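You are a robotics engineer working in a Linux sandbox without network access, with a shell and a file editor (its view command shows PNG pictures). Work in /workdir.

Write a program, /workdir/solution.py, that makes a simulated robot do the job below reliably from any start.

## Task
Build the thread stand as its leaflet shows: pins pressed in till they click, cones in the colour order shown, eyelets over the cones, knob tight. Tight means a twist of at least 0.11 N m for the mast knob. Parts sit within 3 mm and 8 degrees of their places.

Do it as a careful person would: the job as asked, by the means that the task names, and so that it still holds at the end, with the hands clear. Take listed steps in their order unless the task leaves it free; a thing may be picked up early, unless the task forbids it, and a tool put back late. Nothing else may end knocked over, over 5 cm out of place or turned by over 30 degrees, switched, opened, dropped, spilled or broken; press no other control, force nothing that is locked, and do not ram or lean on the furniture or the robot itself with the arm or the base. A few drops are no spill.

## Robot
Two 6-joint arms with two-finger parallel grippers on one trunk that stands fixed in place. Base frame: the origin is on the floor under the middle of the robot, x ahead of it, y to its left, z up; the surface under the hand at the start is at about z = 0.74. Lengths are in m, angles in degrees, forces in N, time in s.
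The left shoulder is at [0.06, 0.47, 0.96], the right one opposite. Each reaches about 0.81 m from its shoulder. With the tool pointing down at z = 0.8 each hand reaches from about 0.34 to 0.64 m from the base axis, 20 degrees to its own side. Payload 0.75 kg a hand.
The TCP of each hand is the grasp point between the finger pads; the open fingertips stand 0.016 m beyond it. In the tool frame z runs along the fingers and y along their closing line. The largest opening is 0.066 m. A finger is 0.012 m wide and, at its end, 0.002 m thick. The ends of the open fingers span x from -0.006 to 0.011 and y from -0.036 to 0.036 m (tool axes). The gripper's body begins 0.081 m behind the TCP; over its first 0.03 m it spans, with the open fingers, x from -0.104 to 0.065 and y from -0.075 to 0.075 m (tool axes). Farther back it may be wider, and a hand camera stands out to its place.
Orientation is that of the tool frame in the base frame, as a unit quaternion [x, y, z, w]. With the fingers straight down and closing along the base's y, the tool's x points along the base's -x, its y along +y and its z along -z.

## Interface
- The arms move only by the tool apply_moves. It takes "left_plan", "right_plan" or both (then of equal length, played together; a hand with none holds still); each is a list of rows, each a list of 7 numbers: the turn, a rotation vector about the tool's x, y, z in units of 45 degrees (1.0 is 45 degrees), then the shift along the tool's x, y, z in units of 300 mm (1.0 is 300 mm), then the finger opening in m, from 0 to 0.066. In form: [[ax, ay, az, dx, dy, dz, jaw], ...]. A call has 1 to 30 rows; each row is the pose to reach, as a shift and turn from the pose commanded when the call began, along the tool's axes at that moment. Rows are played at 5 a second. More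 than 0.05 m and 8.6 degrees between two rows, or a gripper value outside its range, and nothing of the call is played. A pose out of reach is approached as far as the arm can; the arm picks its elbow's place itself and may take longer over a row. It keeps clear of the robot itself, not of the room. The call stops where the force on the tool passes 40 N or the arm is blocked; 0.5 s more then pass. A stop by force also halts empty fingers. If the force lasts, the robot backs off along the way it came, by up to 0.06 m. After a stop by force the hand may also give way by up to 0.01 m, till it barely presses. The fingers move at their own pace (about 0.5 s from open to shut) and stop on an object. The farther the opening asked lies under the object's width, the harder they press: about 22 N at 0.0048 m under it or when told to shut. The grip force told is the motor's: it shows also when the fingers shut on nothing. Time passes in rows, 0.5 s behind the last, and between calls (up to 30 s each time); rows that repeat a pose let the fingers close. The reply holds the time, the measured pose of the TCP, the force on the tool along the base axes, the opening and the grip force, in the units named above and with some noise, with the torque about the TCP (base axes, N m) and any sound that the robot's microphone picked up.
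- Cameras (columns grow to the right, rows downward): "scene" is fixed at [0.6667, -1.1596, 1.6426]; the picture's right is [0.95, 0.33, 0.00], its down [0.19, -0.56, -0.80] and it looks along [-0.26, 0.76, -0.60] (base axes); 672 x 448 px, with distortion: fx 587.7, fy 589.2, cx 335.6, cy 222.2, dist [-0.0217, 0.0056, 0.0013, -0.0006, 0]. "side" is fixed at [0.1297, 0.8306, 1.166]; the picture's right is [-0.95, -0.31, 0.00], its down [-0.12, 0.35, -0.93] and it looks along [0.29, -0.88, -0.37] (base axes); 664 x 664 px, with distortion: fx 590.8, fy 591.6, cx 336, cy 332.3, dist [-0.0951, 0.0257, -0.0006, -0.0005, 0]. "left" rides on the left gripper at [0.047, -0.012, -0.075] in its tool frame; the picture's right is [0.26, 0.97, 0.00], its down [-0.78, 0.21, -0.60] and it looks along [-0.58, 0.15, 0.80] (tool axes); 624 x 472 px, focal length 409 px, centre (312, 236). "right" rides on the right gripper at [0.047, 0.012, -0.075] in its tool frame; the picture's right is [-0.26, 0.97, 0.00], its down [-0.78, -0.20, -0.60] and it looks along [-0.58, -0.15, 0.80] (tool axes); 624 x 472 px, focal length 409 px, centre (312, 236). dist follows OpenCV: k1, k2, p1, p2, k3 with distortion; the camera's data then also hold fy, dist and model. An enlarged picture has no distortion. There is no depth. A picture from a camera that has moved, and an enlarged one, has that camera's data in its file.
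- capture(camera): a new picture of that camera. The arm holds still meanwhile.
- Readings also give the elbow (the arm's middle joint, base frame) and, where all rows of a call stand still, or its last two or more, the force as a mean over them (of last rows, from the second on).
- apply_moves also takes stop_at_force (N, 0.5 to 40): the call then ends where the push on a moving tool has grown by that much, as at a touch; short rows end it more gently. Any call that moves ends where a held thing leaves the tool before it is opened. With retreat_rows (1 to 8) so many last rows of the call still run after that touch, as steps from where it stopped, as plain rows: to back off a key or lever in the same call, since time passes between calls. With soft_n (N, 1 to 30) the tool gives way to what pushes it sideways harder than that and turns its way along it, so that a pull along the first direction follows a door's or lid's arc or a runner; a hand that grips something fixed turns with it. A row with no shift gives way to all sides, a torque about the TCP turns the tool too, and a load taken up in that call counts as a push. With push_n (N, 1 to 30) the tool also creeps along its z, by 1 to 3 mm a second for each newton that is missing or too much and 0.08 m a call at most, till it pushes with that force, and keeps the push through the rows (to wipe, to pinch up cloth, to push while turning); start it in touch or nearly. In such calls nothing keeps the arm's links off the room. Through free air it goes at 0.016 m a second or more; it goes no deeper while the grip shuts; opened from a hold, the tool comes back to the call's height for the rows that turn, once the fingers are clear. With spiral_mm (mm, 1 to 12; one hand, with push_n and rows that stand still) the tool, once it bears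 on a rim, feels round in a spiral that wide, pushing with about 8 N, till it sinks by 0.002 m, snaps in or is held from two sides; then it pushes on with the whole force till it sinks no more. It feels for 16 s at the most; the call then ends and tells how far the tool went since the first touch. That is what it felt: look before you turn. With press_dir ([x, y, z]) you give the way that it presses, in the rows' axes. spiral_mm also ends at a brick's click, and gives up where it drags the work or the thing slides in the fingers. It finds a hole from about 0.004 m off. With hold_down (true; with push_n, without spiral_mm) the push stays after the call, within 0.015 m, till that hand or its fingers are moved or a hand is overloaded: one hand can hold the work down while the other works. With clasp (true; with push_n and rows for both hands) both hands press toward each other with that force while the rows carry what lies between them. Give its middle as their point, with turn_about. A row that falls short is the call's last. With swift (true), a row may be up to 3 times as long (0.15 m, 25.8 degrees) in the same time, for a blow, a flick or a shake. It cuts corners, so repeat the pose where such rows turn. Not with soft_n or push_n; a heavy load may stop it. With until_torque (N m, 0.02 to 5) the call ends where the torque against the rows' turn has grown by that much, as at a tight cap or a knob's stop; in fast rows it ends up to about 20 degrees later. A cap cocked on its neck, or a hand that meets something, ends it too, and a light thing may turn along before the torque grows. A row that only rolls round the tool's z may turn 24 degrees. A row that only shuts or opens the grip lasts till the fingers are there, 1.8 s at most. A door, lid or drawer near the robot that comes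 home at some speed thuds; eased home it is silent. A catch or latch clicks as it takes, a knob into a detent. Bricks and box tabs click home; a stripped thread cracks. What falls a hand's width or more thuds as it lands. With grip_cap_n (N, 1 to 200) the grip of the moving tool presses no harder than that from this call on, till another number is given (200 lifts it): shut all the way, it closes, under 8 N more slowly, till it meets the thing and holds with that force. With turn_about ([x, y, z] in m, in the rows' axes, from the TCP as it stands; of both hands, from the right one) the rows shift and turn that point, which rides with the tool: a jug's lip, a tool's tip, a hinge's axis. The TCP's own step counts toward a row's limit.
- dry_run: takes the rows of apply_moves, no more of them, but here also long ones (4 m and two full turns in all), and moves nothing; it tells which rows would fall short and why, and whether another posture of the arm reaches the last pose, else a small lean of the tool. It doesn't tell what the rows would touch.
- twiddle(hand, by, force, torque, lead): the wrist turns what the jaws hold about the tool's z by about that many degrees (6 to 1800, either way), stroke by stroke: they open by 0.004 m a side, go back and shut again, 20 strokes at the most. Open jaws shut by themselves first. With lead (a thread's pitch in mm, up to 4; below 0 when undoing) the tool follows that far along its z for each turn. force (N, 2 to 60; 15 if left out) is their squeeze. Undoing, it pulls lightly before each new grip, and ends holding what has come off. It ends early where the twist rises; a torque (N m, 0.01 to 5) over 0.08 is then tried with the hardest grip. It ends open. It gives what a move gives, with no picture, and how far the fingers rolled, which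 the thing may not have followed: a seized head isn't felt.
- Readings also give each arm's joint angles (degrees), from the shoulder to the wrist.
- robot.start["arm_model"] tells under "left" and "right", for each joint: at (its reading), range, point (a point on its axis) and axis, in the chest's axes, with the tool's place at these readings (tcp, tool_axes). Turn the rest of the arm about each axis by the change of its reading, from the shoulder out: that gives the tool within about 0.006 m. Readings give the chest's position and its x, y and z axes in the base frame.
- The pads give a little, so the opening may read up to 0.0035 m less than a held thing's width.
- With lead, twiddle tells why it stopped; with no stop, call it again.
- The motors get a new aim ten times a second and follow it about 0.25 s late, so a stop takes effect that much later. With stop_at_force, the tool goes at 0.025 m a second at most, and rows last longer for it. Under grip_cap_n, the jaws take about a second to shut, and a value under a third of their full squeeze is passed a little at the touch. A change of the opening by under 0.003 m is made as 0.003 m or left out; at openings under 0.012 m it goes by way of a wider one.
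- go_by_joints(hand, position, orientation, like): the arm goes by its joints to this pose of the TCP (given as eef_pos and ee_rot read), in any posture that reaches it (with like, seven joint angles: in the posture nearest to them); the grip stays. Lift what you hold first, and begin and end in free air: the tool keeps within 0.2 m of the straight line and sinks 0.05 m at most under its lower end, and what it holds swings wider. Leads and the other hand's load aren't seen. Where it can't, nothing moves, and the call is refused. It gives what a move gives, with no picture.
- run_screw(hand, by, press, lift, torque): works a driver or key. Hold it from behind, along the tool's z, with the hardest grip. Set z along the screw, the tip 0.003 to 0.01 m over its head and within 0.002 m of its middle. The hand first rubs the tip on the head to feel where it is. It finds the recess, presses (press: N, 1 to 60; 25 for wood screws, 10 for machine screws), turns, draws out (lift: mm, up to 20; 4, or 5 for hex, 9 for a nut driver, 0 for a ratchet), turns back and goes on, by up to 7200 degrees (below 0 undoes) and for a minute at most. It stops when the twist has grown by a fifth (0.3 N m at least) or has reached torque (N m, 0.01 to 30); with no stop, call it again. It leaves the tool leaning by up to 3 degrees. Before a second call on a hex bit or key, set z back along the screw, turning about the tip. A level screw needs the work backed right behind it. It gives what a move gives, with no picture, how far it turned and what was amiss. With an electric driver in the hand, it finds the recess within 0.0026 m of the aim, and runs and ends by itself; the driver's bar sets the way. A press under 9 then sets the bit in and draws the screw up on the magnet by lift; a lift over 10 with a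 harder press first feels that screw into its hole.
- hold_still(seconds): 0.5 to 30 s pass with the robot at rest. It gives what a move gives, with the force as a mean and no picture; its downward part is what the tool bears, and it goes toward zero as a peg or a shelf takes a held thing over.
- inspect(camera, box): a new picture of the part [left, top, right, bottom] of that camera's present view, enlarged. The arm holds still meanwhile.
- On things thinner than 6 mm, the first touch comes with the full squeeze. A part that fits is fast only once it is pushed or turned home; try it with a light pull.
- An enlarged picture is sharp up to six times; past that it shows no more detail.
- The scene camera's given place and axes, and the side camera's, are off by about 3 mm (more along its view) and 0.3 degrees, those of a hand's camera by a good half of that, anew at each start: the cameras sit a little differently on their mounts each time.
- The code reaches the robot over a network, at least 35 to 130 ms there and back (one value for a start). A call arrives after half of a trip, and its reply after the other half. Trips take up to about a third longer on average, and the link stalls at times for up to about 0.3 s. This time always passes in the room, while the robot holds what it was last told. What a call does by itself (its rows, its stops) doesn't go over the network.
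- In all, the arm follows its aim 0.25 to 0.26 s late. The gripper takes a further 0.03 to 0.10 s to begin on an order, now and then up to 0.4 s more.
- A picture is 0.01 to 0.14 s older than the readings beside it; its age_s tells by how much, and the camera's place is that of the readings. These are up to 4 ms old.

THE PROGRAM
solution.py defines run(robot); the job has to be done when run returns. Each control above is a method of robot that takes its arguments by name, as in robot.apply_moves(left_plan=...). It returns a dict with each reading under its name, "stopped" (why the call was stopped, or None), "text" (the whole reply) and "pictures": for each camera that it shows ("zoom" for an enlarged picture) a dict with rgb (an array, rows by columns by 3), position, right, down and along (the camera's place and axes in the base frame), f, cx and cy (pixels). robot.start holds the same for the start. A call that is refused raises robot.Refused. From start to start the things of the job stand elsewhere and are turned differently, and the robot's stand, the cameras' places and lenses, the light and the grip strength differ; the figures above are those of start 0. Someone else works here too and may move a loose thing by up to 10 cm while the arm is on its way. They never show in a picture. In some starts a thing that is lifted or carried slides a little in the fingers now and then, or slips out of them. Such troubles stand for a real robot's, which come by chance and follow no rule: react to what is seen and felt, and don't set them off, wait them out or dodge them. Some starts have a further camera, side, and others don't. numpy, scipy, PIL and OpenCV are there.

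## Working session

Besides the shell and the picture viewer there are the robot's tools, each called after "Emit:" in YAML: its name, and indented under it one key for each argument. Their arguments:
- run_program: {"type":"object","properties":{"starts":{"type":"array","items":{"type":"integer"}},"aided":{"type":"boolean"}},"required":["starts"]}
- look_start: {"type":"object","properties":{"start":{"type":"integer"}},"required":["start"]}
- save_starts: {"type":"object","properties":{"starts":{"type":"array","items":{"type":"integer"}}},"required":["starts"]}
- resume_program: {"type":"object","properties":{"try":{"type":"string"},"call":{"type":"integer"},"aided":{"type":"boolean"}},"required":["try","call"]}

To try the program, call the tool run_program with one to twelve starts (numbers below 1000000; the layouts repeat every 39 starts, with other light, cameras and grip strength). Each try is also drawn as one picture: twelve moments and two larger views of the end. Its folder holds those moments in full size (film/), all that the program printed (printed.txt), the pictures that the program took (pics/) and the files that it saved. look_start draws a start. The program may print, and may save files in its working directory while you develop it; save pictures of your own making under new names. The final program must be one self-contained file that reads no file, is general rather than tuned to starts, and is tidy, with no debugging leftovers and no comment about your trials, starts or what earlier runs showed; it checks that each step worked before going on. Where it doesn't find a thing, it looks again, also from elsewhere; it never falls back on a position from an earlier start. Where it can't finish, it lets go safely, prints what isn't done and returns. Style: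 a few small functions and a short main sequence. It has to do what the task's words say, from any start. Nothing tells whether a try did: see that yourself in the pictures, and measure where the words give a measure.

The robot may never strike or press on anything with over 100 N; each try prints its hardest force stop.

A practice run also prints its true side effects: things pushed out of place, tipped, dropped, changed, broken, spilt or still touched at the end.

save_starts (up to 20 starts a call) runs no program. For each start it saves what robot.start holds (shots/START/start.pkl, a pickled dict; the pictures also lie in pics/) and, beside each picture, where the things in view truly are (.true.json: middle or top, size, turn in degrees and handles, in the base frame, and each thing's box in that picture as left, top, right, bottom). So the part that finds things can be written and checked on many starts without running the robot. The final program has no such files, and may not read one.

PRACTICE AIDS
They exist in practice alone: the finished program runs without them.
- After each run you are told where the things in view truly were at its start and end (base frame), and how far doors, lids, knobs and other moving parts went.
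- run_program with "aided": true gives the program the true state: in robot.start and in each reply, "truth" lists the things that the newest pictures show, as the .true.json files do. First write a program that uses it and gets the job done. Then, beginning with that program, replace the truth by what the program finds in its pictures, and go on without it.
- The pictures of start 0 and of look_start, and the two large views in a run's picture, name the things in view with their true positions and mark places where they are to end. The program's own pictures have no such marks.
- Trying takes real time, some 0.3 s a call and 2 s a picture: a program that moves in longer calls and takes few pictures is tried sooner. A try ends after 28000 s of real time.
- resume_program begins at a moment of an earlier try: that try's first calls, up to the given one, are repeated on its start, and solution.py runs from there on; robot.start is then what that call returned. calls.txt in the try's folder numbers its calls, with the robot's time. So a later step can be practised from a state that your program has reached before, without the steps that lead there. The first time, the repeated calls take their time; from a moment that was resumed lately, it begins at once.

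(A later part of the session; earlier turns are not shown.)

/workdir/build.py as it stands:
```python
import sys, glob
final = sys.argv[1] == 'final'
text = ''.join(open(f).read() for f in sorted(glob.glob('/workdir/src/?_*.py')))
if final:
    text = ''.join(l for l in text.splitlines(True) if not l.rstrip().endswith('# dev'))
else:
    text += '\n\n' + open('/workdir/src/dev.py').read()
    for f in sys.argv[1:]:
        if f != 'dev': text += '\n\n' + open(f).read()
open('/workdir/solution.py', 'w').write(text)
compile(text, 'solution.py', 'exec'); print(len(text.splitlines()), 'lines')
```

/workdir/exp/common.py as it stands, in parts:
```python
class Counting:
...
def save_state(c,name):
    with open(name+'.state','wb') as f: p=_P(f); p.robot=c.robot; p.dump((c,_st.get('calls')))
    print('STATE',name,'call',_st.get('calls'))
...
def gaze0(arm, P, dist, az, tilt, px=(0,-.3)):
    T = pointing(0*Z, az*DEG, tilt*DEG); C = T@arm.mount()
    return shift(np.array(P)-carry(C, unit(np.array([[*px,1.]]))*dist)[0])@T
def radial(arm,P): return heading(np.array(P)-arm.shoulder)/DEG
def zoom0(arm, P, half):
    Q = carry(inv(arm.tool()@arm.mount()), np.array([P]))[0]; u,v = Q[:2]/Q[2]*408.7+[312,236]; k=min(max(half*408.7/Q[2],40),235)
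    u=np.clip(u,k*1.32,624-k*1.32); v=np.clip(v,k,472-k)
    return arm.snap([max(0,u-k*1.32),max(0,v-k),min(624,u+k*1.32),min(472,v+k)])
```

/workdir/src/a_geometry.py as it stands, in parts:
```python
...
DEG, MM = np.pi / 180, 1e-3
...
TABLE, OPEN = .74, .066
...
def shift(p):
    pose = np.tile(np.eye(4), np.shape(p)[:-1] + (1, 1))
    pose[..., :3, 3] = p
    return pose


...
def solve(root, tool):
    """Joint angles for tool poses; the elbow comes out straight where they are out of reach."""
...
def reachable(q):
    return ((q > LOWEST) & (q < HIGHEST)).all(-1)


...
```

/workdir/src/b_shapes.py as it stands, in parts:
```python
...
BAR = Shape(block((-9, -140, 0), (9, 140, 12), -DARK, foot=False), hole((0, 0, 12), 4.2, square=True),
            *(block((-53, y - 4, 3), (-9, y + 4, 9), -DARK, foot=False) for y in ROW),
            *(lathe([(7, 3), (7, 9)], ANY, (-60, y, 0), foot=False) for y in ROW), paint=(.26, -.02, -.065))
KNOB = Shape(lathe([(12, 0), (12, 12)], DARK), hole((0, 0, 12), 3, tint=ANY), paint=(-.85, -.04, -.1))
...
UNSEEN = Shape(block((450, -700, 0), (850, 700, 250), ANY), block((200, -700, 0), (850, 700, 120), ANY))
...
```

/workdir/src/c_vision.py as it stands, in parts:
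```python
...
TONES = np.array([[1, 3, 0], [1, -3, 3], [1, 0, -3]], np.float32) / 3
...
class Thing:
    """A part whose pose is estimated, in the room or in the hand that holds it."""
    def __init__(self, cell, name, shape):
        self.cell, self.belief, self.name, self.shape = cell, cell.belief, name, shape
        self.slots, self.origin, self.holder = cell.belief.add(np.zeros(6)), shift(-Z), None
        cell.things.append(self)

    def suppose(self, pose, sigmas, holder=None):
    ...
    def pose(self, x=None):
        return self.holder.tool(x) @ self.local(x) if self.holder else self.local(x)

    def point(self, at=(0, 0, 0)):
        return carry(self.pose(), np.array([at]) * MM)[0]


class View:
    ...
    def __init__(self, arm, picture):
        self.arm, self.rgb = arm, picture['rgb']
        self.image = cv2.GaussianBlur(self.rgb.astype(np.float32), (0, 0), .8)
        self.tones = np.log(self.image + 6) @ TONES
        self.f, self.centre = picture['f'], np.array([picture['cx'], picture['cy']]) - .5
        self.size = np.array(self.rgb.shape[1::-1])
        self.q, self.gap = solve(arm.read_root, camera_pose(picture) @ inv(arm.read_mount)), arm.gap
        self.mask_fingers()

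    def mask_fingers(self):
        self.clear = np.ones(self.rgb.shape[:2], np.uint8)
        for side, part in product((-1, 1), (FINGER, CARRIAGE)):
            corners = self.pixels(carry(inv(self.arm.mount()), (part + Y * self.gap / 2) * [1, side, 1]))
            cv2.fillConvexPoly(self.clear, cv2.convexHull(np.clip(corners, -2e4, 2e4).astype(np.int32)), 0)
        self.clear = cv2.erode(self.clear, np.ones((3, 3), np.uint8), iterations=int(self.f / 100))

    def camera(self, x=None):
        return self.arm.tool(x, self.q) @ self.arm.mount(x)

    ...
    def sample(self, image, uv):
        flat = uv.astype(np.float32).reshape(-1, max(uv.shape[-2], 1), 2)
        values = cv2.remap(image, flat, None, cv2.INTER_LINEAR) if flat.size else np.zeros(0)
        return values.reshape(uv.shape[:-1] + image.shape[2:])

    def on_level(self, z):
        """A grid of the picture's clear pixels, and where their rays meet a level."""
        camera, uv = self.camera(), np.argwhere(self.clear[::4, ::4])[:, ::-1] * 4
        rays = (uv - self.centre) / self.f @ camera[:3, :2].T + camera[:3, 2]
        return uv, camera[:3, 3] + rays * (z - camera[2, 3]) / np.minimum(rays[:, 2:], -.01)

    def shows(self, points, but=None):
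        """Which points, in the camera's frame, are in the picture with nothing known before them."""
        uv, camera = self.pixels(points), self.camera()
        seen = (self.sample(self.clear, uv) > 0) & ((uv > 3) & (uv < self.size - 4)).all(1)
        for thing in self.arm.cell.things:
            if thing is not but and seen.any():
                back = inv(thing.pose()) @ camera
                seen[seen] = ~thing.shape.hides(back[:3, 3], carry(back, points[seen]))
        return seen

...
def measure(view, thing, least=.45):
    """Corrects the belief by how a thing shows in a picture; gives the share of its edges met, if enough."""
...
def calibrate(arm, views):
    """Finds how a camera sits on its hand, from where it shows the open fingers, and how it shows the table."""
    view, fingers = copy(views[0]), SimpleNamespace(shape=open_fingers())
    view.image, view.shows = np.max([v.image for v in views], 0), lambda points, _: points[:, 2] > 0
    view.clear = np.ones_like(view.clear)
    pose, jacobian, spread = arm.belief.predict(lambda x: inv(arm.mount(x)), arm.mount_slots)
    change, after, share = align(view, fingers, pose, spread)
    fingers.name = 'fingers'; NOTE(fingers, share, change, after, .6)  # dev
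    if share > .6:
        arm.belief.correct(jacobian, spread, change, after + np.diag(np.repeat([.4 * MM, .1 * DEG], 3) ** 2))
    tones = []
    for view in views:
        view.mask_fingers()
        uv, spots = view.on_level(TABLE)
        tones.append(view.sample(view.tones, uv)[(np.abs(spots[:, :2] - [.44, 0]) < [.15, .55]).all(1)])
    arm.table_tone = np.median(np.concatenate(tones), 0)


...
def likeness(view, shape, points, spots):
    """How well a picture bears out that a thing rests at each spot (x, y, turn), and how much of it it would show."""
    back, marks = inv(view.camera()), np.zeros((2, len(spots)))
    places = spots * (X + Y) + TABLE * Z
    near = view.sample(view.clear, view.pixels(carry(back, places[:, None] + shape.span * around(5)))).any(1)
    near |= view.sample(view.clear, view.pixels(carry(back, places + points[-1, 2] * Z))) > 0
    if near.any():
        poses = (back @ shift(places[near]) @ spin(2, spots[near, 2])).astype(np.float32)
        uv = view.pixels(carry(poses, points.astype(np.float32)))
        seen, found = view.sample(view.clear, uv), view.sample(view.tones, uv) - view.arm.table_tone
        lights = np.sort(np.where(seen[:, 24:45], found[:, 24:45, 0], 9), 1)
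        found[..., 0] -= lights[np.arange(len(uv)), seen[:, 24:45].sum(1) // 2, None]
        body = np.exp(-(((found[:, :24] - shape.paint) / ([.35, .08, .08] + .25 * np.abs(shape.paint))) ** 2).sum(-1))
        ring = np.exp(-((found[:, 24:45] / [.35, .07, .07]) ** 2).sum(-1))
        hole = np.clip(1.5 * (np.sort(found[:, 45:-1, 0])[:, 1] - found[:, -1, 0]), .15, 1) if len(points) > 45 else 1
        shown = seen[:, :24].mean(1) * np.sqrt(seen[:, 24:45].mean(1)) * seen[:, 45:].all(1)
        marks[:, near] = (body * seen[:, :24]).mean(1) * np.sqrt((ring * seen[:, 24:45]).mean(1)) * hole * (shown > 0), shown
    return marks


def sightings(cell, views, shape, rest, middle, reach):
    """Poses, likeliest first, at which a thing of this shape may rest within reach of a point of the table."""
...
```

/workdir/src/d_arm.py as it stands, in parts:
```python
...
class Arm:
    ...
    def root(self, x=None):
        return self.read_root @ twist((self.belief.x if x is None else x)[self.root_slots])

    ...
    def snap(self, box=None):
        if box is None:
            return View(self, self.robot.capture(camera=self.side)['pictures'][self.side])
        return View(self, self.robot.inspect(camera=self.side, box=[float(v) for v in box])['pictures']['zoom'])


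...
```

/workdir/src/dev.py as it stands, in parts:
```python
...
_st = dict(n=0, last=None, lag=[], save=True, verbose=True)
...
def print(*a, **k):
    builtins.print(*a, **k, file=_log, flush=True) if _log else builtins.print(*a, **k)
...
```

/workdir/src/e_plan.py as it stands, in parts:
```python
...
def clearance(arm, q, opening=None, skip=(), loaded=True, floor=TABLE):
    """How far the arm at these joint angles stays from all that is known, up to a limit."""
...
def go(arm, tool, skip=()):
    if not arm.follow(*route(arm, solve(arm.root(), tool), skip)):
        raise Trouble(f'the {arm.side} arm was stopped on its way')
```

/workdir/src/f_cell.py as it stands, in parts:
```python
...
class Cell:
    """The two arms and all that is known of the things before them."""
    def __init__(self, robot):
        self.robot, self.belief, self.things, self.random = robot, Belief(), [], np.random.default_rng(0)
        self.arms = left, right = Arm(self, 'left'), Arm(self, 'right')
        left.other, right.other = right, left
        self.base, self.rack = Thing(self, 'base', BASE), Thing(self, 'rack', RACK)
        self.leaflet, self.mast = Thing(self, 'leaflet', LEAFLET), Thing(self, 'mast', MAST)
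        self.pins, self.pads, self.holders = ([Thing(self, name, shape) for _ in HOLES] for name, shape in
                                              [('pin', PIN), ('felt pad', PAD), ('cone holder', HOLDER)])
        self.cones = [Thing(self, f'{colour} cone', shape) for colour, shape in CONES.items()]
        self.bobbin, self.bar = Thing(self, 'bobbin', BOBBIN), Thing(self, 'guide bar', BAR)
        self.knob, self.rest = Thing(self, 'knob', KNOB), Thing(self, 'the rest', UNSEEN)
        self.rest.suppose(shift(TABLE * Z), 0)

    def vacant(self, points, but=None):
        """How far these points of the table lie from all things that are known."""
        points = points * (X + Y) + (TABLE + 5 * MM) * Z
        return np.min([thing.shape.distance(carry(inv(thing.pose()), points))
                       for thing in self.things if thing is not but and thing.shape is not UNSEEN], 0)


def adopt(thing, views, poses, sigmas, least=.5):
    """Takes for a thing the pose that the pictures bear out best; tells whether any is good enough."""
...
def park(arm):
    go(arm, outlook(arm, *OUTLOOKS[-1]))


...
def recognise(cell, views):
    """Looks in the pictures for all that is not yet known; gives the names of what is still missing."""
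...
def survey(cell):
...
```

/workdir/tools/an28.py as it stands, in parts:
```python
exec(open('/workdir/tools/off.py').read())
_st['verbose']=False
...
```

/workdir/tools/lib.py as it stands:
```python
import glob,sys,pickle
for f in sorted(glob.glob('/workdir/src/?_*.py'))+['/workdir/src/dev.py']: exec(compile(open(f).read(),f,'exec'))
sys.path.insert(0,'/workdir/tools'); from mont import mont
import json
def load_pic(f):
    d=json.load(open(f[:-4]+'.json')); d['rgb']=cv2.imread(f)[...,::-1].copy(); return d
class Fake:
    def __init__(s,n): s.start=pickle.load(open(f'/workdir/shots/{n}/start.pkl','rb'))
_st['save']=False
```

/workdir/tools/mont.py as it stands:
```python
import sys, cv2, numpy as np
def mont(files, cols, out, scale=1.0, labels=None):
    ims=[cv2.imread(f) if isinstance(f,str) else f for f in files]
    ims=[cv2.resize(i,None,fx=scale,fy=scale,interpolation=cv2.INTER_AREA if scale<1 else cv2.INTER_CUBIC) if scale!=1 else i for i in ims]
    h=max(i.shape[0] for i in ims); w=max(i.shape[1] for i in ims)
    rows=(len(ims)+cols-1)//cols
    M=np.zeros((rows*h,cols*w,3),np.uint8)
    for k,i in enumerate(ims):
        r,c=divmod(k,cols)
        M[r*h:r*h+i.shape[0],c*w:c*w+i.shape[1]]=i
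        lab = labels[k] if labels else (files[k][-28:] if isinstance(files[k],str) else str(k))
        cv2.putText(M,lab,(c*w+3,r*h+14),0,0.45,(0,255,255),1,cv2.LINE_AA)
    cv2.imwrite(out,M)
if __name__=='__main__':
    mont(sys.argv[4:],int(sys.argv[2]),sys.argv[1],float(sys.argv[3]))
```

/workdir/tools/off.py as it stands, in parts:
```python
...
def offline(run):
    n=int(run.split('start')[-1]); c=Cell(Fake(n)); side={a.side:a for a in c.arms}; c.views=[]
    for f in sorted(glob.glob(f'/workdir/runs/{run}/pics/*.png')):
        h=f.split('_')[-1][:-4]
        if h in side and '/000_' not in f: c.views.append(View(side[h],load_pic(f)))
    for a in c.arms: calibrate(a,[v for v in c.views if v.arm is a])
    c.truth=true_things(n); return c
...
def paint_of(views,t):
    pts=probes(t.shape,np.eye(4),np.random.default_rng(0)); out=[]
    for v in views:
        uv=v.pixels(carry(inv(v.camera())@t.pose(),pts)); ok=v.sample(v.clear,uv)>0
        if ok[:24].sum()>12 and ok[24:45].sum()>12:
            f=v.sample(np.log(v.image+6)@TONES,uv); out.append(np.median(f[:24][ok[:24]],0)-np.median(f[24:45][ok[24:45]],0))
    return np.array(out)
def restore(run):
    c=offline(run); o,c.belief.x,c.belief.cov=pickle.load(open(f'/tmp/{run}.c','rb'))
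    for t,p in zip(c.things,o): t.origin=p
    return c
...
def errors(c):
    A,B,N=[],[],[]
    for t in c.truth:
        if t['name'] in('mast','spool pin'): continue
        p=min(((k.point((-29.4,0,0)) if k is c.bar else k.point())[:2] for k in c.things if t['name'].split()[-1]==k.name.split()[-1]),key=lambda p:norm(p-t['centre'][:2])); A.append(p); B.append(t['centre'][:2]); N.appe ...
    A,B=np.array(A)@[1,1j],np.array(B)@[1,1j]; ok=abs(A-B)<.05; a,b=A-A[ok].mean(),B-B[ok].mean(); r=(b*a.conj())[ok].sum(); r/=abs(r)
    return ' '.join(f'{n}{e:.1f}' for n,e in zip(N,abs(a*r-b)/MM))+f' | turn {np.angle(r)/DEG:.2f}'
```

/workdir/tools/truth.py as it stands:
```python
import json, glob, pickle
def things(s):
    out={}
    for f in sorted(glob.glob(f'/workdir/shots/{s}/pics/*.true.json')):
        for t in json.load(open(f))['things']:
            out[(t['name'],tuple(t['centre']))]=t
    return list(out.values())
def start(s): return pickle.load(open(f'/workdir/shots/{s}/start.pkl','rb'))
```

Emit:
run_program:
  starts: [2,4,6,7,8,9,23,3]
  aided: true

```text
start 2: the program did not end by itself; ended at 146 s after 109 calls; force stops 0; side effects: none; picture: runs/017_start2/film.png
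truly, at the start (base frame, m): felt pad middle [0.433, -0.297, 0.744], turned -105.0 degrees; cone holder middle [0.684, -0.506, 0.759], turned -49.0 degrees; overlock cone middle [0.522, 0.225, 0.795], turned -54.0 degrees; felt pad middle [0.435, -0.39, 0.744], turned -90.0 degrees; cone holder middle [0.293, -0.432, 0.759], turned 177.0 degrees; overlock cone middle [0.695, 0.261, 0.795], turned 170.0 degrees; felt pad middle [0.269, -0.255, 0.744], turned 65.0 degrees; cone holder middle [0.364, -0.459, 0.759], turned -70.0 degrees; overlock cone middle [0.571, 0.355, 0.795], turned -78.0 degrees; felt pad middle [0.411, -0.548, 0.744], turned -98.0 degrees; cone holder middle [0.294, -0.13, 0.759], turned -132.0 degrees; overlock cone middle [0.319, -0.01, 0.795], turned -85.0 degrees; mast middle [0.52, -0.528, 0.856], turned -94.0 degrees; guide bar middle [0.358, 0.339, 0.746], turned 90.0 degrees; wound bobbin middle [0.554, -0.047, 0.745], turned -160.0 degrees; spool pin middle [0.532, -0.328, 0.795], turned -94.0 degrees
truly, at the end (base frame, m): felt pad middle [0.433, -0.297, 0.744], turned -105.0 degrees; cone holder middle [0.684, -0.506, 0.759], turned -49.0 degrees; overlock cone middle [0.522, 0.225, 0.795], turned -54.0 degrees; felt pad middle [0.435, -0.39, 0.744], turned -90.0 degrees; cone holder middle [0.293, -0.432, 0.759], turned 177.0 degrees; overlock cone middle [0.695, 0.261, 0.795], turned 170.0 degrees; felt pad middle [0.269, -0.255, 0.744], turned 65.0 degrees; cone holder middle [0.364, -0.459, 0.759], turned -70.0 degrees; overlock cone middle [0.571, 0.355, 0.795], turned -78.0 degrees; felt pad middle [0.411, -0.548, 0.744], turned -98.0 degrees; cone holder middle [0.294, -0.13, 0.759], turned -132.0 degrees; overlock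 cone middle [0.319, -0.01, 0.795], turned -85.0 degrees; mast middle [0.52, -0.528, 0.856], turned -94.0 degrees; guide bar middle [0.358, 0.339, 0.746], turned 90.0 degrees; wound bobbin middle [0.554, -0.047, 0.745], turned -160.0 degrees; spool pin middle [0.532, -0.328, 0.795], turned -94.0 degrees

start 4: the program ran to its end; ended at 158 s after 109 calls; force stops 0; side effects: none; picture: runs/017_start4/film.png
truly, at the start (base frame, m): felt pad middle [0.394, -0.128, 0.744], turned -2.0 degrees; cone holder middle [0.357, -0.364, 0.759], turned 176.0 degrees; overlock cone middle [0.57, 0.494, 0.795], turned 160.0 degrees; felt pad middle [0.486, -0.156, 0.744], turned -103.0 degrees; cone holder middle [0.499, -0.321, 0.759], turned -17.0 degrees; overlock cone middle [0.479, 0.507, 0.795], turned 115.0 degrees; felt pad middle [0.341, 0.017, 0.744], turned 157.0 degrees; cone holder middle [0.448, -0.397, 0.759], turned -106.0 degrees; overlock cone middle [0.584, 0.396, 0.795], turned -32.0 degrees; felt pad middle [0.343, -0.264, 0.744], turned -21.0 degrees; cone holder middle [0.318, -0.132, 0.759], turned 64.0 degrees; overlock cone middle [0.488, 0.326, 0.795], turned 96.0 degrees; mast middle [0.584, -0.34, 0.856], turned -90.0 degrees; guide bar middle [0.357, 0.411, 0.746], turned -81.0 degrees; wound bobbin middle [0.371, 0.159, 0.745], turned 111.0 degrees; spool pin middle [0.585, -0.14, 0.795], turned -90.0 degrees
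truly, at the end (base frame, m): felt pad middle [0.394, -0.128, 0.744], turned -2.0 degrees; cone holder middle [0.357, -0.364, 0.759], turned 176.0 degrees; overlock cone middle [0.57, 0.494, 0.795], turned 160.0 degrees; felt pad middle [0.486, -0.156, 0.744], turned -103.0 degrees; cone holder middle [0.499, -0.321, 0.759], turned -17.0 degrees; overlock cone middle [0.479, 0.507, 0.795], turned 115.0 degrees; felt pad middle [0.341, 0.017, 0.744], turned 157.0 degrees; cone holder middle [0.448, -0.397, 0.759], turned -106.0 degrees; overlock cone middle [0.584, 0.396, 0.795], turned -32.0 degrees; felt pad middle [0.343, -0.264, 0.744], turned -21.0 degrees; cone holder middle [0.318, -0.132, 0.759], turned 64.0 degrees; overlock cone middle [0.488, 0.326, 0.795], turned 96.0 degrees; mast middle [0.584, -0.34, 0.856], turned -90.0 degrees; guide bar middle [0.357, 0.411, 0.746], turned -81.0 degrees; wound bobbin middle [0.371, 0.159, 0.745], turned 111.0 degrees; spool pin middle [0.585, -0.14, 0.795], turned -90.0 degrees

start 6: the program ran to its end; ended at 147 s after 109 calls; force stops 0; side effects: none; picture: runs/017_start6/film.png
truly, at the start (base frame, m): felt pad middle [0.428, -0.239, 0.744], turned -164.0 degrees; cone holder middle [0.687, -0.345, 0.759], turned -135.0 degrees; overlock cone middle [0.672, 0.353, 0.795], turned -84.0 degrees; felt pad middle [0.416, -0.334, 0.744], turned 117.0 degrees; cone holder middle [0.357, -0.427, 0.759], turned -134.0 degrees; overlock cone middle [0.531, 0.279, 0.795], turned -3.0 degrees; felt pad middle [0.295, -0.171, 0.744], turned 0.0 degrees; cone holder middle [0.279, -0.365, 0.759], turned 81.0 degrees; overlock cone middle [0.628, 0.476, 0.795], turned 86.0 degrees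; felt pad middle [0.272, -0.286, 0.744], turned 21.0 degrees; cone holder middle [0.342, -0.1, 0.759], turned 172.0 degrees; overlock cone middle [0.283, 0.048, 0.795], turned 84.0 degrees; mast middle [0.535, -0.39, 0.856], turned -90.0 degrees; guide bar middle [0.35, 0.378, 0.746], turned -71.0 degrees; wound bobbin middle [0.358, 0.113, 0.745], turned -63.0 degrees; spool pin middle [0.535, -0.19, 0.795], turned -90.0 degrees
truly, at the end (base frame, m): felt pad middle [0.428, -0.239, 0.744], turned -164.0 degrees; cone holder middle [0.687, -0.345, 0.759], turned -135.0 degrees; overlock cone middle [0.672, 0.353, 0.795], turned -84.0 degrees; felt pad middle [0.416, -0.334, 0.744], turned 117.0 degrees; cone holder middle [0.357, -0.427, 0.759], turned -134.0 degrees; overlock cone middle [0.531, 0.279, 0.795], turned -3.0 degrees; felt pad middle [0.295, -0.171, 0.744], turned 0.0 degrees; cone holder middle [0.279, -0.365, 0.759], turned 81.0 degrees; overlock cone middle [0.628, 0.476, 0.795], turned 86.0 degrees; felt pad middle [0.272, -0.286, 0.744], turned 21.0 degrees; cone holder middle [0.342, -0.1, 0.759], turned 172.0 degrees; overlock cone middle [0.283, 0.048, 0.795], turned 84.0 degrees; mast middle [0.535, -0.39, 0.856], turned -90.0 degrees; guide bar middle [0.35, 0.378, 0.746], turned -71.0 degrees; wound bobbin middle [0.358, 0.113, 0.745], turned -63.0 degrees; spool pin middle [0.535, -0.19, 0.795], turned -90.0 degrees

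start 7: the program ran to its end; ended at 144 s after 109 calls; force stops 0; side effects: none; picture: runs/017_start7/film.png
truly, at the start (base frame, m): felt pad middle [0.239, 0.015, 0.744], turned -68.0 degrees; cone holder middle [0.247, -0.3, 0.759], turned 125.0 degrees; overlock cone middle [0.646, 0.386, 0.795], turned -31.0 degrees; felt pad middle [0.346, -0.186, 0.744], turned -101.0 degrees; cone holder middle [0.346, -0.344, 0.759], turned 74.0 degrees; overlock cone middle [0.455, 0.364, 0.795], turned 148.0 degrees; felt pad middle [0.648, -0.225, 0.744], turned -47.0 degrees; cone holder middle [0.229, -0.388, 0.759], turned 124.0 degrees; overlock cone middle [0.306, 0.517, 0.795], turned 161.0 degrees; felt pad middle [0.309, -0.427, 0.744], turned 163.0 degrees; cone holder middle [0.272, -0.16, 0.759], turned -87.0 degrees; overlock cone middle [0.377, 0.272, 0.795], turned -88.0 degrees; mast middle [0.478, -0.421, 0.856], turned -82.0 degrees; guide bar middle [0.268, 0.234, 0.746], turned -83.0 degrees; wound bobbin middle [0.512, -0.098, 0.745], turned 39.0 degrees; spool pin middle [0.449, -0.223, 0.795], turned -82.0 degrees
truly, at the end (base frame, m): felt pad middle [0.239, 0.015, 0.744], turned -68.0 degrees; cone holder middle [0.247, -0.3, 0.759], turned 125.0 degrees; overlock cone middle [0.646, 0.386, 0.795], turned -31.0 degrees; felt pad middle [0.346, -0.186, 0.744], turned -101.0 degrees; cone holder middle [0.346, -0.344, 0.759], turned 74.0 degrees; overlock cone middle [0.455, 0.364, 0.795], turned 148.0 degrees; felt pad middle [0.648, -0.225, 0.744], turned -47.0 degrees; cone holder middle [0.229, -0.388, 0.759], turned 124.0 degrees; overlock cone middle [0.306, 0.517, 0.795], turned 161.0 degrees;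 felt pad middle [0.309, -0.427, 0.744], turned 163.0 degrees; cone holder middle [0.272, -0.16, 0.759], turned -87.0 degrees; overlock cone middle [0.377, 0.272, 0.795], turned -88.0 degrees; mast middle [0.478, -0.421, 0.856], turned -82.0 degrees; guide bar middle [0.268, 0.234, 0.746], turned -83.0 degrees; wound bobbin middle [0.512, -0.098, 0.745], turned 39.0 degrees; spool pin middle [0.449, -0.223, 0.795], turned -82.0 degrees

start 8: the program ran to its end; ended at 153 s after 109 calls; force stops 0; side effects: none; picture: runs/017_start8/film.png
truly, at the start (base frame, m): felt pad middle [0.477, -0.236, 0.744], turned -85.0 degrees; cone holder middle [0.563, -0.496, 0.759], turned -66.0 degrees; overlock cone middle [0.472, 0.438, 0.795], turned 78.0 degrees; felt pad middle [0.679, -0.249, 0.744], turned -136.0 degrees; cone holder middle [0.308, -0.417, 0.759], turned -79.0 degrees; overlock cone middle [0.467, 0.343, 0.795], turned -141.0 degrees; felt pad middle [0.366, -0.318, 0.744], turned -102.0 degrees; cone holder middle [0.399, -0.2, 0.759], turned 63.0 degrees; overlock cone middle [0.607, 0.372, 0.795], turned 157.0 degrees; felt pad middle [0.479, -0.416, 0.744], turned 170.0 degrees; cone holder middle [0.346, -0.09, 0.759], turned 16.0 degrees; overlock cone middle [0.467, 0.247, 0.795], turned -72.0 degrees; mast middle [0.568, -0.427, 0.856], turned -94.0 degrees; guide bar middle [0.333, 0.242, 0.746], turned 96.0 degrees; wound bobbin middle [0.368, 0.036, 0.745], turned -116.0 degrees; spool pin middle [0.582, -0.227, 0.795], turned -94.0 degrees
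truly, at the end (base frame, m): felt pad middle [0.477, -0.236, 0.744], turned -85.0 degrees; cone holder middle [0.563, -0.496, 0.759], turned -66.0 degrees; overlock cone middle [0.472, 0.438, 0.795], turned 78.0 degrees; felt pad middle [0.679, -0.249, 0.744], turned -136.0 degrees; cone holder middle [0.308, -0.417, 0.759], turned -79.0 degrees; overlock cone middle [0.467, 0.343, 0.795], turned -141.0 degrees; felt pad middle [0.366, -0.318, 0.744], turned -102.0 degrees; cone holder middle [0.399, -0.2, 0.759], turned 63.0 degrees; overlock cone middle [0.607, 0.372, 0.795], turned 157.0 degrees; felt pad middle [0.479, -0.416, 0.744], turned 170.0 degrees; cone holder middle [0.346, -0.09, 0.759], turned 16.0 degrees; overlock cone middle [0.467, 0.247, 0.795], turned -72.0 degrees; mast middle [0.568, -0.427, 0.856], turned -94.0 degrees; guide bar middle [0.333, 0.242, 0.746], turned 96.0 degrees; wound bobbin middle [0.368, 0.036, 0.745], turned -116.0 degrees; spool pin middle [0.582, -0.227, 0.795], turned -94.0 degrees

start 9: the program ran to its end; ended at 158 s after 109 calls; force stops 0; side effects: none; picture: runs/017_start9/film.png
truly, at the start (base frame, m): felt pad middle [0.444, -0.248, 0.744], turned -99.0 degrees; cone holder middle [0.719, -0.289, 0.759], turned 80.0 degrees; overlock cone middle [0.616, 0.236, 0.795], turned 67.0 degrees; felt pad middle [0.391, -0.071, 0.744], turned 50.0 degrees; cone holder middle [0.465, -0.373, 0.759], turned 154.0 degrees; overlock cone middle [0.393, 0.474, 0.795], turned 159.0 degrees; felt pad middle [0.335, 0.039, 0.744], turned 155.0 degrees; cone holder middle [0.442, -0.464, 0.759], turned 54.0 degrees; overlock cone middle [0.465, 0.34, 0.795], turned -90.0 degrees; felt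 pad middle [0.344, -0.296, 0.744], turned -2.0 degrees; cone holder middle [0.37, -0.455, 0.759], turned 4.0 degrees; overlock cone middle [0.556, 0.347, 0.795], turned 106.0 degrees; mast middle [0.574, -0.437, 0.856], turned -92.0 degrees; guide bar middle [0.383, 0.254, 0.746], turned -90.0 degrees; wound bobbin middle [0.306, 0.189, 0.745], turned -68.0 degrees; spool pin middle [0.582, -0.237, 0.795], turned -92.0 degrees
truly, at the end (base frame, m): felt pad middle [0.444, -0.248, 0.744], turned -99.0 degrees; cone holder middle [0.719, -0.289, 0.759], turned 80.0 degrees; overlock cone middle [0.616, 0.236, 0.795], turned 67.0 degrees; felt pad middle [0.391, -0.071, 0.744], turned 50.0 degrees; cone holder middle [0.465, -0.373, 0.759], turned 154.0 degrees; overlock cone middle [0.393, 0.474, 0.795], turned 159.0 degrees; felt pad middle [0.335, 0.039, 0.744], turned 155.0 degrees; cone holder middle [0.442, -0.464, 0.759], turned 54.0 degrees; overlock cone middle [0.465, 0.34, 0.795], turned -90.0 degrees; felt pad middle [0.344, -0.296, 0.744], turned -2.0 degrees; cone holder middle [0.37, -0.455, 0.759], turned 4.0 degrees; overlock cone middle [0.556, 0.347, 0.795], turned 106.0 degrees; mast middle [0.574, -0.437, 0.856], turned -92.0 degrees; guide bar middle [0.383, 0.254, 0.746], turned -90.0 degrees; wound bobbin middle [0.306, 0.189, 0.745], turned -68.0 degrees; spool pin middle [0.582, -0.237, 0.795], turned -92.0 degrees

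start 23: the program did not end by itself; ended at 155 s after 109 calls; force stops 0; side effects: none; picture: runs/017_start23/film.png
truly, at the start (base frame, m): felt pad middle [0.373, -0.184, 0.744], turned 85.0 degrees; cone holder middle [0.716, -0.19, 0.759], turned 39.0 degrees; overlock cone middle [0.402, 0.547, 0.795], turned -3.0 degrees; felt pad middle [0.34, -0.097, 0.744], turned 5.0 degrees; cone holder middle [0.32, -0.339, 0.759], turned 96.0 degrees; overlock cone middle [0.491, 0.499, 0.795], turned 116.0 degrees; felt pad middle [0.442, -0.394, 0.744], turned 66.0 degrees; cone holder middle [0.756, -0.271, 0.759], turned -73.0 degrees; overlock cone middle [0.755, 0.347, 0.795], turned -95.0 degrees; felt pad middle [0.41, -0.279, 0.744], turned 173.0 degrees; cone holder middle [0.352, -0.022, 0.759], turned 68.0 degrees; overlock cone middle [0.467, 0.387, 0.795], turned 80.0 degrees; mast middle [0.545, -0.378, 0.856], turned -91.0 degrees; guide bar middle [0.356, 0.349, 0.746], turned 89.0 degrees; wound bobbin middle [0.628, 0.04, 0.745], turned -83.0 degrees; spool pin middle [0.547, -0.178, 0.795], turned -91.0 degrees
truly, at the end (base frame, m): felt pad middle [0.373, -0.184, 0.744], turned 85.0 degrees; cone holder middle [0.716, -0.19, 0.759], turned 39.0 degrees; overlock cone middle [0.402, 0.547, 0.795], turned -3.0 degrees; felt pad middle [0.34, -0.097, 0.744], turned 5.0 degrees; cone holder middle [0.32, -0.339, 0.759], turned 96.0 degrees; overlock cone middle [0.491, 0.499, 0.795], turned 116.0 degrees; felt pad middle [0.442, -0.394, 0.744], turned 66.0 degrees; cone holder middle [0.756, -0.271, 0.759], turned -73.0 degrees; overlock cone middle [0.755, 0.347, 0.795], turned -95.0 degrees; felt pad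 middle [0.41, -0.279, 0.744], turned 173.0 degrees; cone holder middle [0.352, -0.022, 0.759], turned 68.0 degrees; overlock cone middle [0.467, 0.387, 0.795], turned 80.0 degrees; mast middle [0.545, -0.378, 0.856], turned -91.0 degrees; guide bar middle [0.356, 0.349, 0.746], turned 89.0 degrees; wound bobbin middle [0.628, 0.04, 0.745], turned -83.0 degrees; spool pin middle [0.547, -0.178, 0.795], turned -91.0 degrees

start 3: the program ran to its end; ended at 152 s after 109 calls; force stops 0; side effects: none; picture: runs/017_start3/film.png
truly, at the start (base frame, m): felt pad middle [0.333, -0.074, 0.744], turned -146.0 degrees; cone holder middle [0.651, -0.402, 0.759], turned -146.0 degrees; overlock cone middle [0.376, 0.128, 0.795], turned 125.0 degrees; felt pad middle [0.443, -0.522, 0.744], turned 97.0 degrees; cone holder middle [0.329, -0.308, 0.759], turned -99.0 degrees; overlock cone middle [0.459, 0.236, 0.795], turned 125.0 degrees; felt pad middle [0.421, -0.237, 0.744], turned 99.0 degrees; cone holder middle [0.311, -0.496, 0.759], turned -76.0 degrees; overlock cone middle [0.496, 0.389, 0.795], turned 170.0 degrees; felt pad middle [0.39, -0.391, 0.744], turned -37.0 degrees; cone holder middle [0.321, -0.182, 0.759], turned -141.0 degrees; overlock cone middle [0.756, 0.264, 0.795], turned -42.0 degrees; mast middle [0.551, -0.43, 0.856], turned -88.0 degrees; guide bar middle [0.342, 0.377, 0.746], turned -86.0 degrees; wound bobbin middle [0.295, 0.124, 0.745], turned 124.0 degrees; spool pin middle [0.545, -0.23, 0.795], turned -88.0 degrees
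truly, at the end (base frame, m): felt pad middle [0.333, -0.074, 0.744], turned -146.0 degrees; cone holder middle [0.651, -0.402, 0.759], turned -146.0 degrees; overlock cone middle [0.376, 0.128, 0.795], turned 125.0 degrees; felt pad middle [0.443, -0.522, 0.744], turned 97.0 degrees; cone holder middle [0.329, -0.308, 0.759], turned -99.0 degrees; overlock cone middle [0.459, 0.236, 0.795], turned 125.0 degrees; felt pad middle [0.421, -0.237, 0.744], turned 99.0 degrees; cone holder middle [0.311, -0.496, 0.759], turned -76.0 degrees; overlock cone middle [0.496, 0.389, 0.795], turned 170.0 degrees; felt pad middle [0.39, -0.391, 0.744], turned -37.0 degrees; cone holder middle [0.321, -0.182, 0.759], turned -141.0 degrees; overlock cone middle [0.756, 0.264, 0.795], turned -42.0 degrees; mast middle [0.551, -0.43, 0.856], turned -88.0 degrees; guide bar middle [0.342, 0.377, 0.746], turned -86.0 degrees; wound bobbin middle [0.295, 0.124, 0.745], turned 124.0 degrees; spool pin middle [0.545, -0.23, 0.795], turned -88.0 degrees
```

```bash
cd /workdir; for s in 2 4 23; do echo == $s; cat runs/017_start$s/printed.txt | tail -3; cut -c1-150 runs/017_start$s/log.txt | head -40; done; grep -H "missing\|cpu" runs/017*/log.txt; free -m; dmesg 2>/dev/null | tail -3
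```

```text
== 2
   adopt base [(0.0, [472, -73]), (0.0, [469, -78]), (0.0, [465, -60]), (0.0, [472, -105]), (0.0, [468, -105])]
missing ['base']
   adopt base [(0.0, [470, -66]), (0.0, [472, -67]), (0.0, [472, -194]), (0.0, [406, -220]), (0.0, [405, -193])]
missing ['base']
== 4
   adopt base [(0.0, [503, 74]), (0.0, [503, 74]), (0.0, [501, 33]), (0.0, [509, 181]), (0.0, [508, 178])]
missing ['base']
   adopt base [(0.0, [502, 62]), (0.0, [503, 73]), (0.0, [503, 105]), (0.0, [499, 153]), (0.0, [501, -10])]
missing ['base']
   adopt base [(0.0, [509, 67]), (0.0, [506, 75]), (0.0, [506, 106]), (0.0, [515, 163]), (0.0, [505, -29])]
missing ['base']
TROUBLE not found: base
cpu 12.762938454 196.0424361228943
STATE survey call 109
== 23
   adopt base [(0.0, [479, 69]), (0.0, [477, 130]), (0.0, [512, 82]), (0.0, [491, 77]), (0.0, [504, 139])]
missing ['base']
   adopt base [(0.0, [504, 90]), (0.0, [483, 95]), (0.0, [475, 58]), (0.0, [454, 48]), (0.0, [421, 163])]
missing ['base']
runs/017_start2/log.txt:missing ['base']
runs/017_start2/log.txt:missing ['base']
runs/017_start23/log.txt:missing ['base']
runs/017_start23/log.txt:missing ['base']
runs/017_start3/log.txt:missing ['base']
runs/017_start3/log.txt:missing ['base']
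runs/017_start3/log.txt:missing ['base']
runs/017_start3/log.txt:cpu 12.737571622 189.4550108909607
runs/017_start4/log.txt:missing ['base']
runs/017_start4/log.txt:missing ['base']
runs/017_start4/log.txt:missing ['base']
runs/017_start4/log.txt:cpu 12.762938454 196.0424361228943
runs/017_start6/log.txt:missing ['base']
runs/017_start6/log.txt:missing ['base']
runs/017_start6/log.txt:missing ['base']
runs/017_start6/log.txt:cpu 12.373061137 187.94463276863098
runs/017_start7/log.txt:missing ['base']
runs/017_start7/log.txt:missing ['base']
runs/017_start7/log.txt:missing ['base']
runs/017_start7/log.txt:cpu 12.46198051 186.3089907169342
runs/017_start8/log.txt:missing ['base']
runs/017_start8/log.txt:missing ['base']
runs/017_start8/log.txt:missing ['base']
runs/017_start8/log.txt:cpu 13.233869807 193.85551738739014
runs/017_start9/log.txt:missing ['base']
runs/017_start9/log.txt:missing ['base']
runs/017_start9/log.txt:missing ['base']
runs/017_start9/log.txt:cpu 12.959177958 195.64626145362854
               total        used        free      shared  buff/cache   available
Mem:            3984         334        3610          13         259        3649
Swap:              0           0           0
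```

```bash
cd /workdir; python - <<'EOF'
p='src/c_vision.py'; s=open(p).read()
s=s.replace("        self.tones = np.log(self.image + 6) @ TONES\n","")
s=s.replace('''    def on_level(self, z):''','''    def tones(self, uv):
        """Lightness and two hues at these pixels, against those of the table."""
        return np.log(self.sample(self.image, uv) + 6) @ TONES - self.arm.table_tone

    def on_level(self, z):''')
s=s.replace("view.sample(view.tones, uv) - view.arm.table_tone","view.tones(uv)").replace("view.sample(view.tones, uv)","view.tones(uv)")
s=s.replace("            if thing is not but and seen.any():","            if thing is not but and thing.known and thing.shape.paint is not None and seen.any():")
s=s.replace("self.arm.cell.things:\n            if thing is not but and thing.known and thing.shape.paint is not None and seen.any():","self.arm.cell.parts:\n            if thing is not but and thing.known and seen.any():")
s=s.replace("        cell.things.append(self)\n","        cell.things.append(self)\n")
open(p,'w').write(s)
p='src/f_cell.py'; s=open(p).read()
s=s.replace('''        self.knob, self.rest = Thing(self, 'knob', KNOB), Thing(self, 'the rest', UNSEEN)
''','''        self.knob = Thing(self, 'knob', KNOB)
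        self.parts, self.rest = list(self.things), Thing(self, 'the rest', UNSEEN)
''')
s=s.replace("for thing in self.things if thing is not but and thing.shape is not UNSEEN], 0)","for thing in self.parts if thing is not but], 0)")
open(p,'w').write(s)
p='tools/off.py'; s=open(p).read()
s=s.replace("    for a in c.arms: calibrate(a,[v for v in c.views if v.arm is a])","    c.more=c.views[18:]; c.views=c.views[:18]\n    for a in c.arms: calibrate(a,[v for v in c.views if v.arm is a])\n    [v.mask_fingers() for v in c.more]")
s=s.replace("v.sample(np.log(v.image+6)@TONES,uv)","v.tones(uv)")
s+="RUNS17=[f'017_start{n}' for n in (2,3,4,6,7,8,9,23)]\n"
open(p,'w').write(s)
EOF
cat > tools/an30.py <<'EOF'
exec(open('/workdir/tools/off.py').read())
for run in sys.argv[1:]:
    _st['verbose']=False; _st['adopt']=False
    c=offline(run); t0=time.time(); m=recognise(c,c.views); print(run,'missing',m,round(time.time()-t0))
    if m and c.more: m=recognise(c,c.views+c.more[:18]); print('    then',m,round(time.time()-t0))
    M=[t for t in c.truth if t['name']=='mast'][0]
    print('   ',errors(c),'mast',((c.mast.point()-M['centre'])[:2]/MM).round(),'knob',c.knob.point()[:2])
    pickle.dump(([t.origin for t in c.things],c.belief.x,c.belief.cov),open(f'/tmp/{run}.c','wb'))
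EOF
export OMP_NUM_THREADS=1; (python tools/an30.py 017_start{2,3,4,6} > /tmp/a.txt 2>&1 &  python tools/an30.py 017_start{7,8,9,23} > /tmp/b.txt 2>&1; wait); cat /tmp/a.txt /tmp/b.txt
```

```text
017_start2 missing [] 31
    pad0.2 hol0.1 con0.7 pad0.5 hol0.6 con0.6 pad0.7 hol0.5 con0.4 pad0.5 hol0.8 con0.3 bar1.2 bob0.5 | turn -0.03 mast [-4. -1.] knob [ 0.341 -0.22 ]
017_start3 missing [] 31
    pad1.3 hol0.8 con0.4 pad0.3 hol0.7 con0.6 pad0.4 hol0.1 con0.8 pad0.6 hol0.3 con0.6 bar1.0 bob0.4 | turn -0.11 mast [1. 2.] knob [0.355 0.034]
017_start4 missing [] 30
    pad1.0 hol1.0 con0.4 pad0.8 hol0.4 con0.9 pad0.2 hol0.6 con0.6 pad0.4 hol0.5 con0.5 bar0.7 bob0.5 | turn -0.50 mast [1. 3.] knob [0.37  0.113]
017_start6 missing [] 34
    pad0.3 hol0.2 con1.0 pad0.8 hol0.6 con0.2 pad0.9 hol0.6 con0.8 pad0.7 hol0.5 con0.0 bar0.3 bob0.3 | turn 0.28 mast [ 1. -3.] knob [ 0.353 -0.016]
017_start7 missing [] 31
    pad0.8 hol0.4 con1.2 pad0.6 hol0.7 con0.3 pad1.2 hol0.5 con0.8 pad0.3 hol0.3 con0.8 bar0.6 bob0.4 | turn -0.22 mast [ 2. -2.] knob [0.314 0.04 ]
017_start8 missing [] 31
    pad0.9 hol0.7 con0.3 pad0.7 hol0.5 con0.2 pad0.7 hol0.3 con1.2 pad0.3 hol1.1 con0.5 bar0.8 bob0.3 | turn 0.84 mast [-8. -4.] knob [ 0.296 -0.308]
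017_start9 missing ['guide bar'] 34
    then [] 48
    pad0.8 hol0.2 con0.4 pad0.5 hol0.2 con1.2 pad0.7 hol0.5 con0.8 pad0.3 hol0.6 con0.6 bar0.6 bob0.5 | turn -0.28 mast [-2. -2.] knob [ 0.348 -0.213]
017_start23 missing ['knob'] 31
    then ['knob'] 34
    pad0.3 hol0.8 con0.4 pad0.7 hol1.0 con0.4 pad0.5 hol0.9 con0.4 pad0.1 hol0.9 con0.1 bar1.0 bob0.4 | turn 0.24 mast [-1. -4.] knob [0. 0.]
```

```bash
cd /workdir; cat > tools/an31.py <<'EOF'
exec(open('/workdir/tools/off.py').read())
_st['verbose']=False
c=restore('017_start23'); _st['verbose']=True; _st['save']=True; os.chdir('/tmp'); os.system('rm -rf fits')
P=sightings(c,c.views,KNOB,np.eye(4),c.base.point((30,0,0)),(.3,.6)); print([c.vacant(p[None,:3,3]).round(3) for p in P[:9]])
adopt(c.knob,c.views,[shift([.346,.163,TABLE])],(4,4,.2,.05,.05,0))
c=restore('017_start9'); c.bar.origin=shift(-Z)
P=sightings(c,c.views,BAR,np.eye(4),c.base.point((30,0,0)),(.3,.6)); print([c.vacant(p[None,:3,3]).round(3) for p in P[:9]])
adopt(c.bar,c.views,[shift([.412,.254,TABLE])],(15,15,.2,.05,.05,5))
EOF
OMP_NUM_THREADS=1 python tools/an31.py | cut -c1-220; python tools/mont.py view/a.png 4 .6 $(ls /tmp/fits/* | head -12)
```

```text
   sightings [[0.663, 0.427, -0.385, 2.834], [0.662, 0.324, -0.089, -3.21], [0.66, 0.355, -0.183, -2.971], [0.657, 0.349, 0.162, -2.636], [0.652, 0.404, -0.263, 2.288], [0.621, 0.397, -0.296, -1.964], [0.599, 0.331, -0.1
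[array([-0.002]), array([-0.002]), array([-0.002]), array([0.046]), array([-0.002]), array([-0.002]), array([-0.002]), array([0.086])]
   fit 3 l knob share 0.79 n 68 w 1.0 d [ 1.4 -3.8 -0. ] [ 0. -0.  0.] sd [0.15 0.14 0.27 0.06 0.06 0.03] 
   fit 4 l knob share 0.85 n 68 w 3.0 d [-0.1  0.6  0.2] [ 0. -0.  0.] sd [0.13 0.09 0.27 0.06 0.07 0.03] 
   fit 5 l knob share 0.84 n 68 w 2.3 d [0.1 0.4 0.2] [ 0.  0. -0.] sd [0.12 0.11 0.25 0.06 0.07 0.03] 
   fit 6 r knob share 0.00 n 69 w 7.1 d [-0.5  0.6  1.6] [ 0.1  0.1 -0. ] sd [0.13 0.18 0.22 0.06 0.07 0.03] FAIL
   fit 7 r knob share 0.67 n 69 w 5.1 d [-0.5  0.5  1. ] [ 0.  0. -0.] sd [0.13 0.17 0.24 0.06 0.07 0.03] 
   adopt knob [(0.9, [347, 160])]
   fit 8 l fingers share 1.00 n 140 w 1.4 d [-1.5  0.4  1. ] [-0.1 -0.1  0.1] sd [0.04 0.05 0.13 0.13 0.15 0.09] 
   fit 9 r fingers share 1.00 n 140 w 2.4 d [-1.9  0.5  4.4] [ 0. -0. -0.] sd [0.05 0.05 0.13 0.13 0.15 0.09] 
   sightings [[0.681, 0.407, 0.252, -3.141], [0.284, 0.348, -0.213, -2.749], [0.283, 0.301, 0.185, -0.175], [0.272, 0.72, 0.144, 2.025], [0.212, 0.72, 0.044, -1.591], [0.206, 0.727, -0.028, -0.056], [0.199, 0.345, 0.123,
[array([0.072]), array([-0.004]), array([-0.004]), array([-0.021]), array([-0.021]), array([-0.013]), array([0.059]), array([0.096]), array([-0.003])]
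   fit 10 l guide bar share 0.61 n 311 w 0.8 d [-5.7 -3.2 -0.2] [-0.  -0.   0.1] sd [0.18 0.14 0.26 0.06 0.07 0.1 ] 
   fit 11 l guide bar share 0.71 n 333 w 1.4 d [ 0.1  0.2 -0.2] [ 0. -0. -0.] sd [0.16 0.12 0.24 0.06 0.07 0.08] 
   fit 12 r guide bar share 0.45 n 257 w 0.7 d [-0.  -0.1 -0.1] [-0. -0.  0.] sd [0.16 0.19 0.25 0.06 0.07 0.07] FAIL
   fit 13 l guide bar share 0.78 n 206 w 1.8 d [ 0.1 -0.2 -0.1] [ 0. -0.  0.] sd [0.14 0.11 0.24 0.06 0.07 0.06] 
   fit 14 l guide bar share 0.59 n 232 w 3.2 d [ 0.   0.5 -0.3] [-0. -0. -0.] sd [0.12 0.14 0.24 0.06 0.07 0.06] 
   fit 15 r guide bar share 0.67 n 158 w 0.8 d [ 0.1  0.  -0.1] [-0. -0.  0.] sd [0.1  0.18 0.21 0.05 0.07 0.05] 
   fit 16 l guide bar share 0.90 n 187 w 3.5 d [ 0.2 -0.4 -0.3] [-0. -0. -0.] sd [0.08 0.1  0.21 0.06 0.07 0.04] 
   fit 17 l guide bar share 0.77 n 169 w 0.5 d [ 0.1  0.  -0. ] [ 0. -0. -0.] sd [0.11 0.09 0.22 0.05 0.07 0.04] 
   fit 18 r guide bar share 0.35 n 157 w 0.5 d [-0.  -0.  -0.1] [-0. -0. -0.] sd [0.14 0.16 0.24 0.06 0.07 0.04] FAIL
   adopt guide bar [(1.04, [407, 251])]
```

View /workdir/view/a.png

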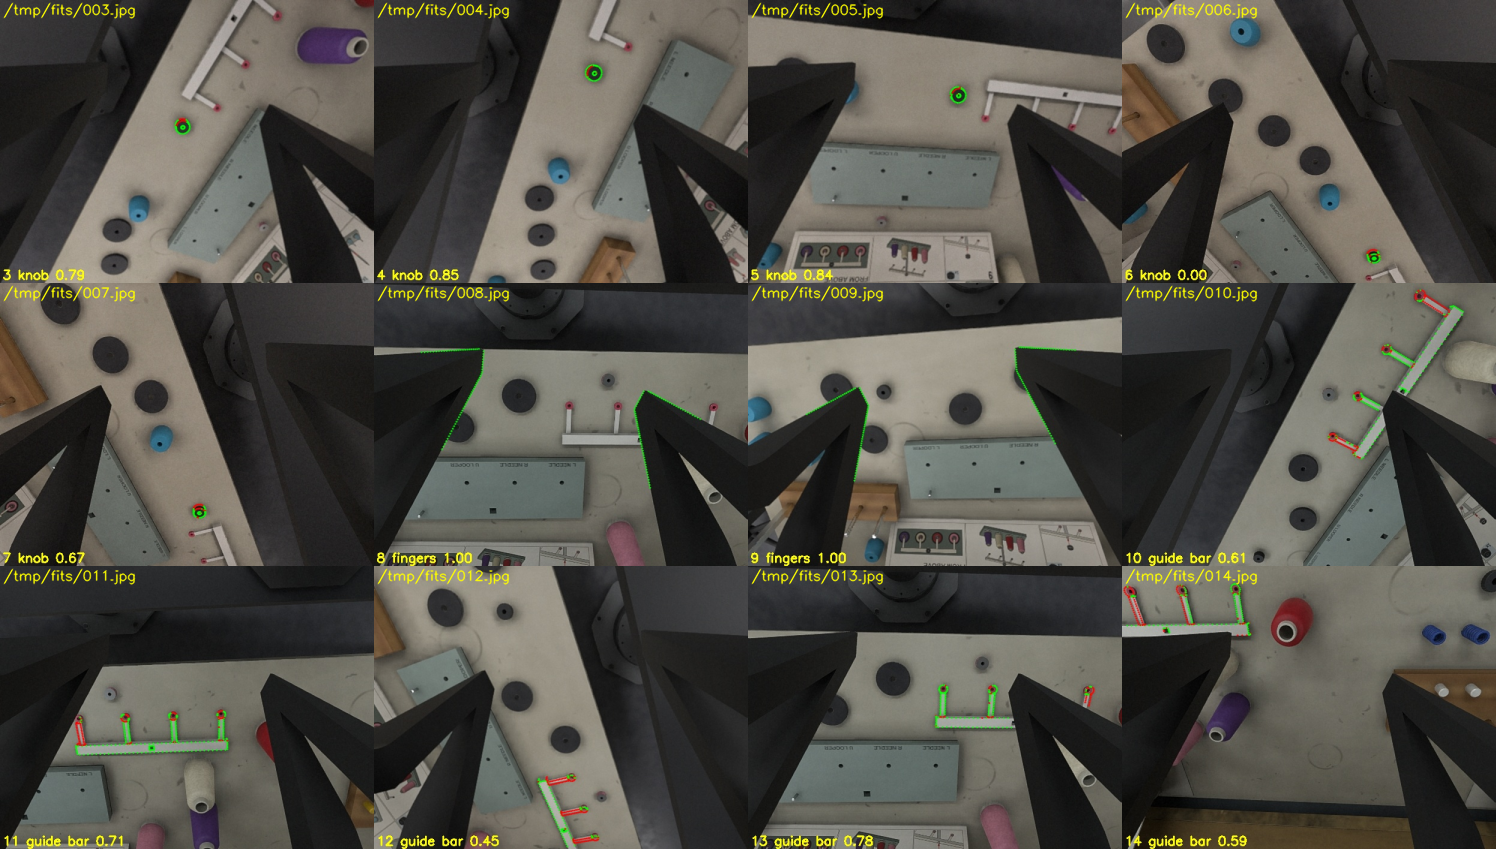

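```bash
cd /workdir; cat > exp/e9.py <<'EOF'
def run(robot):
    robot=Counting(robot); c=Cell(robot); _st.update(save=False,verbose=False); L,R=c.arms
    survey(c); save_state(c,'survey'); out=[]
    def shots(arm,name,P,half,specs):
        for dist,da,tilt in specs:
            for extra in (0,.03,.06,.1):
                T=gaze0(arm,P,dist+extra,radial(arm,P)+da,tilt); q=solve(arm.root(),T)
                if reachable(q) and clearance(arm,q[None])[0]>.012: break
            else: print('skip',name,da,tilt); continue
            go(arm,T); v=arm.snap()
            for t in [c.base]+c.pads+c.holders: measure(v,t)
            v=zoom0(arm,P,half); out.append((name,v.rgb,v.f,v.centre,v.camera(),arm.side))
    S=[(.15,0,10),(.16,30,45),(.16,-30,60),(.16,0,75)]
    shots(L,'knob',c.knob.point((0,0,6)),.022,S)
    shots(L,'bar',c.bar.point((-25,0,6)),.07,[(.18,0,15),(.18,40,50),(.18,-40,50)])
    shots(L,'bar',c.bar.point((-25,-129,6)),.05,[(.16,0,15),(.16,30,55)])
    shots(L,'bar',c.bar.point((0,0,6)),.02,[(.14,0,20)])
    park(L)
    shots(R,'rack',c.rack.point((0,0,20)),.14,[(.28,0,15),(.28,-30,45),(.28,25,50)])
    shots(R,'mast',c.mast.point((0,0,205)),.025,[(.16,0,60),(.16,-25,80)])
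    pickle.dump((out,{t.name:t.pose() for t in c.things}),open('close.pkl','wb'))
EOF
python build.py exp/common.py exp/e9.py
```

```text
1000 lines
```

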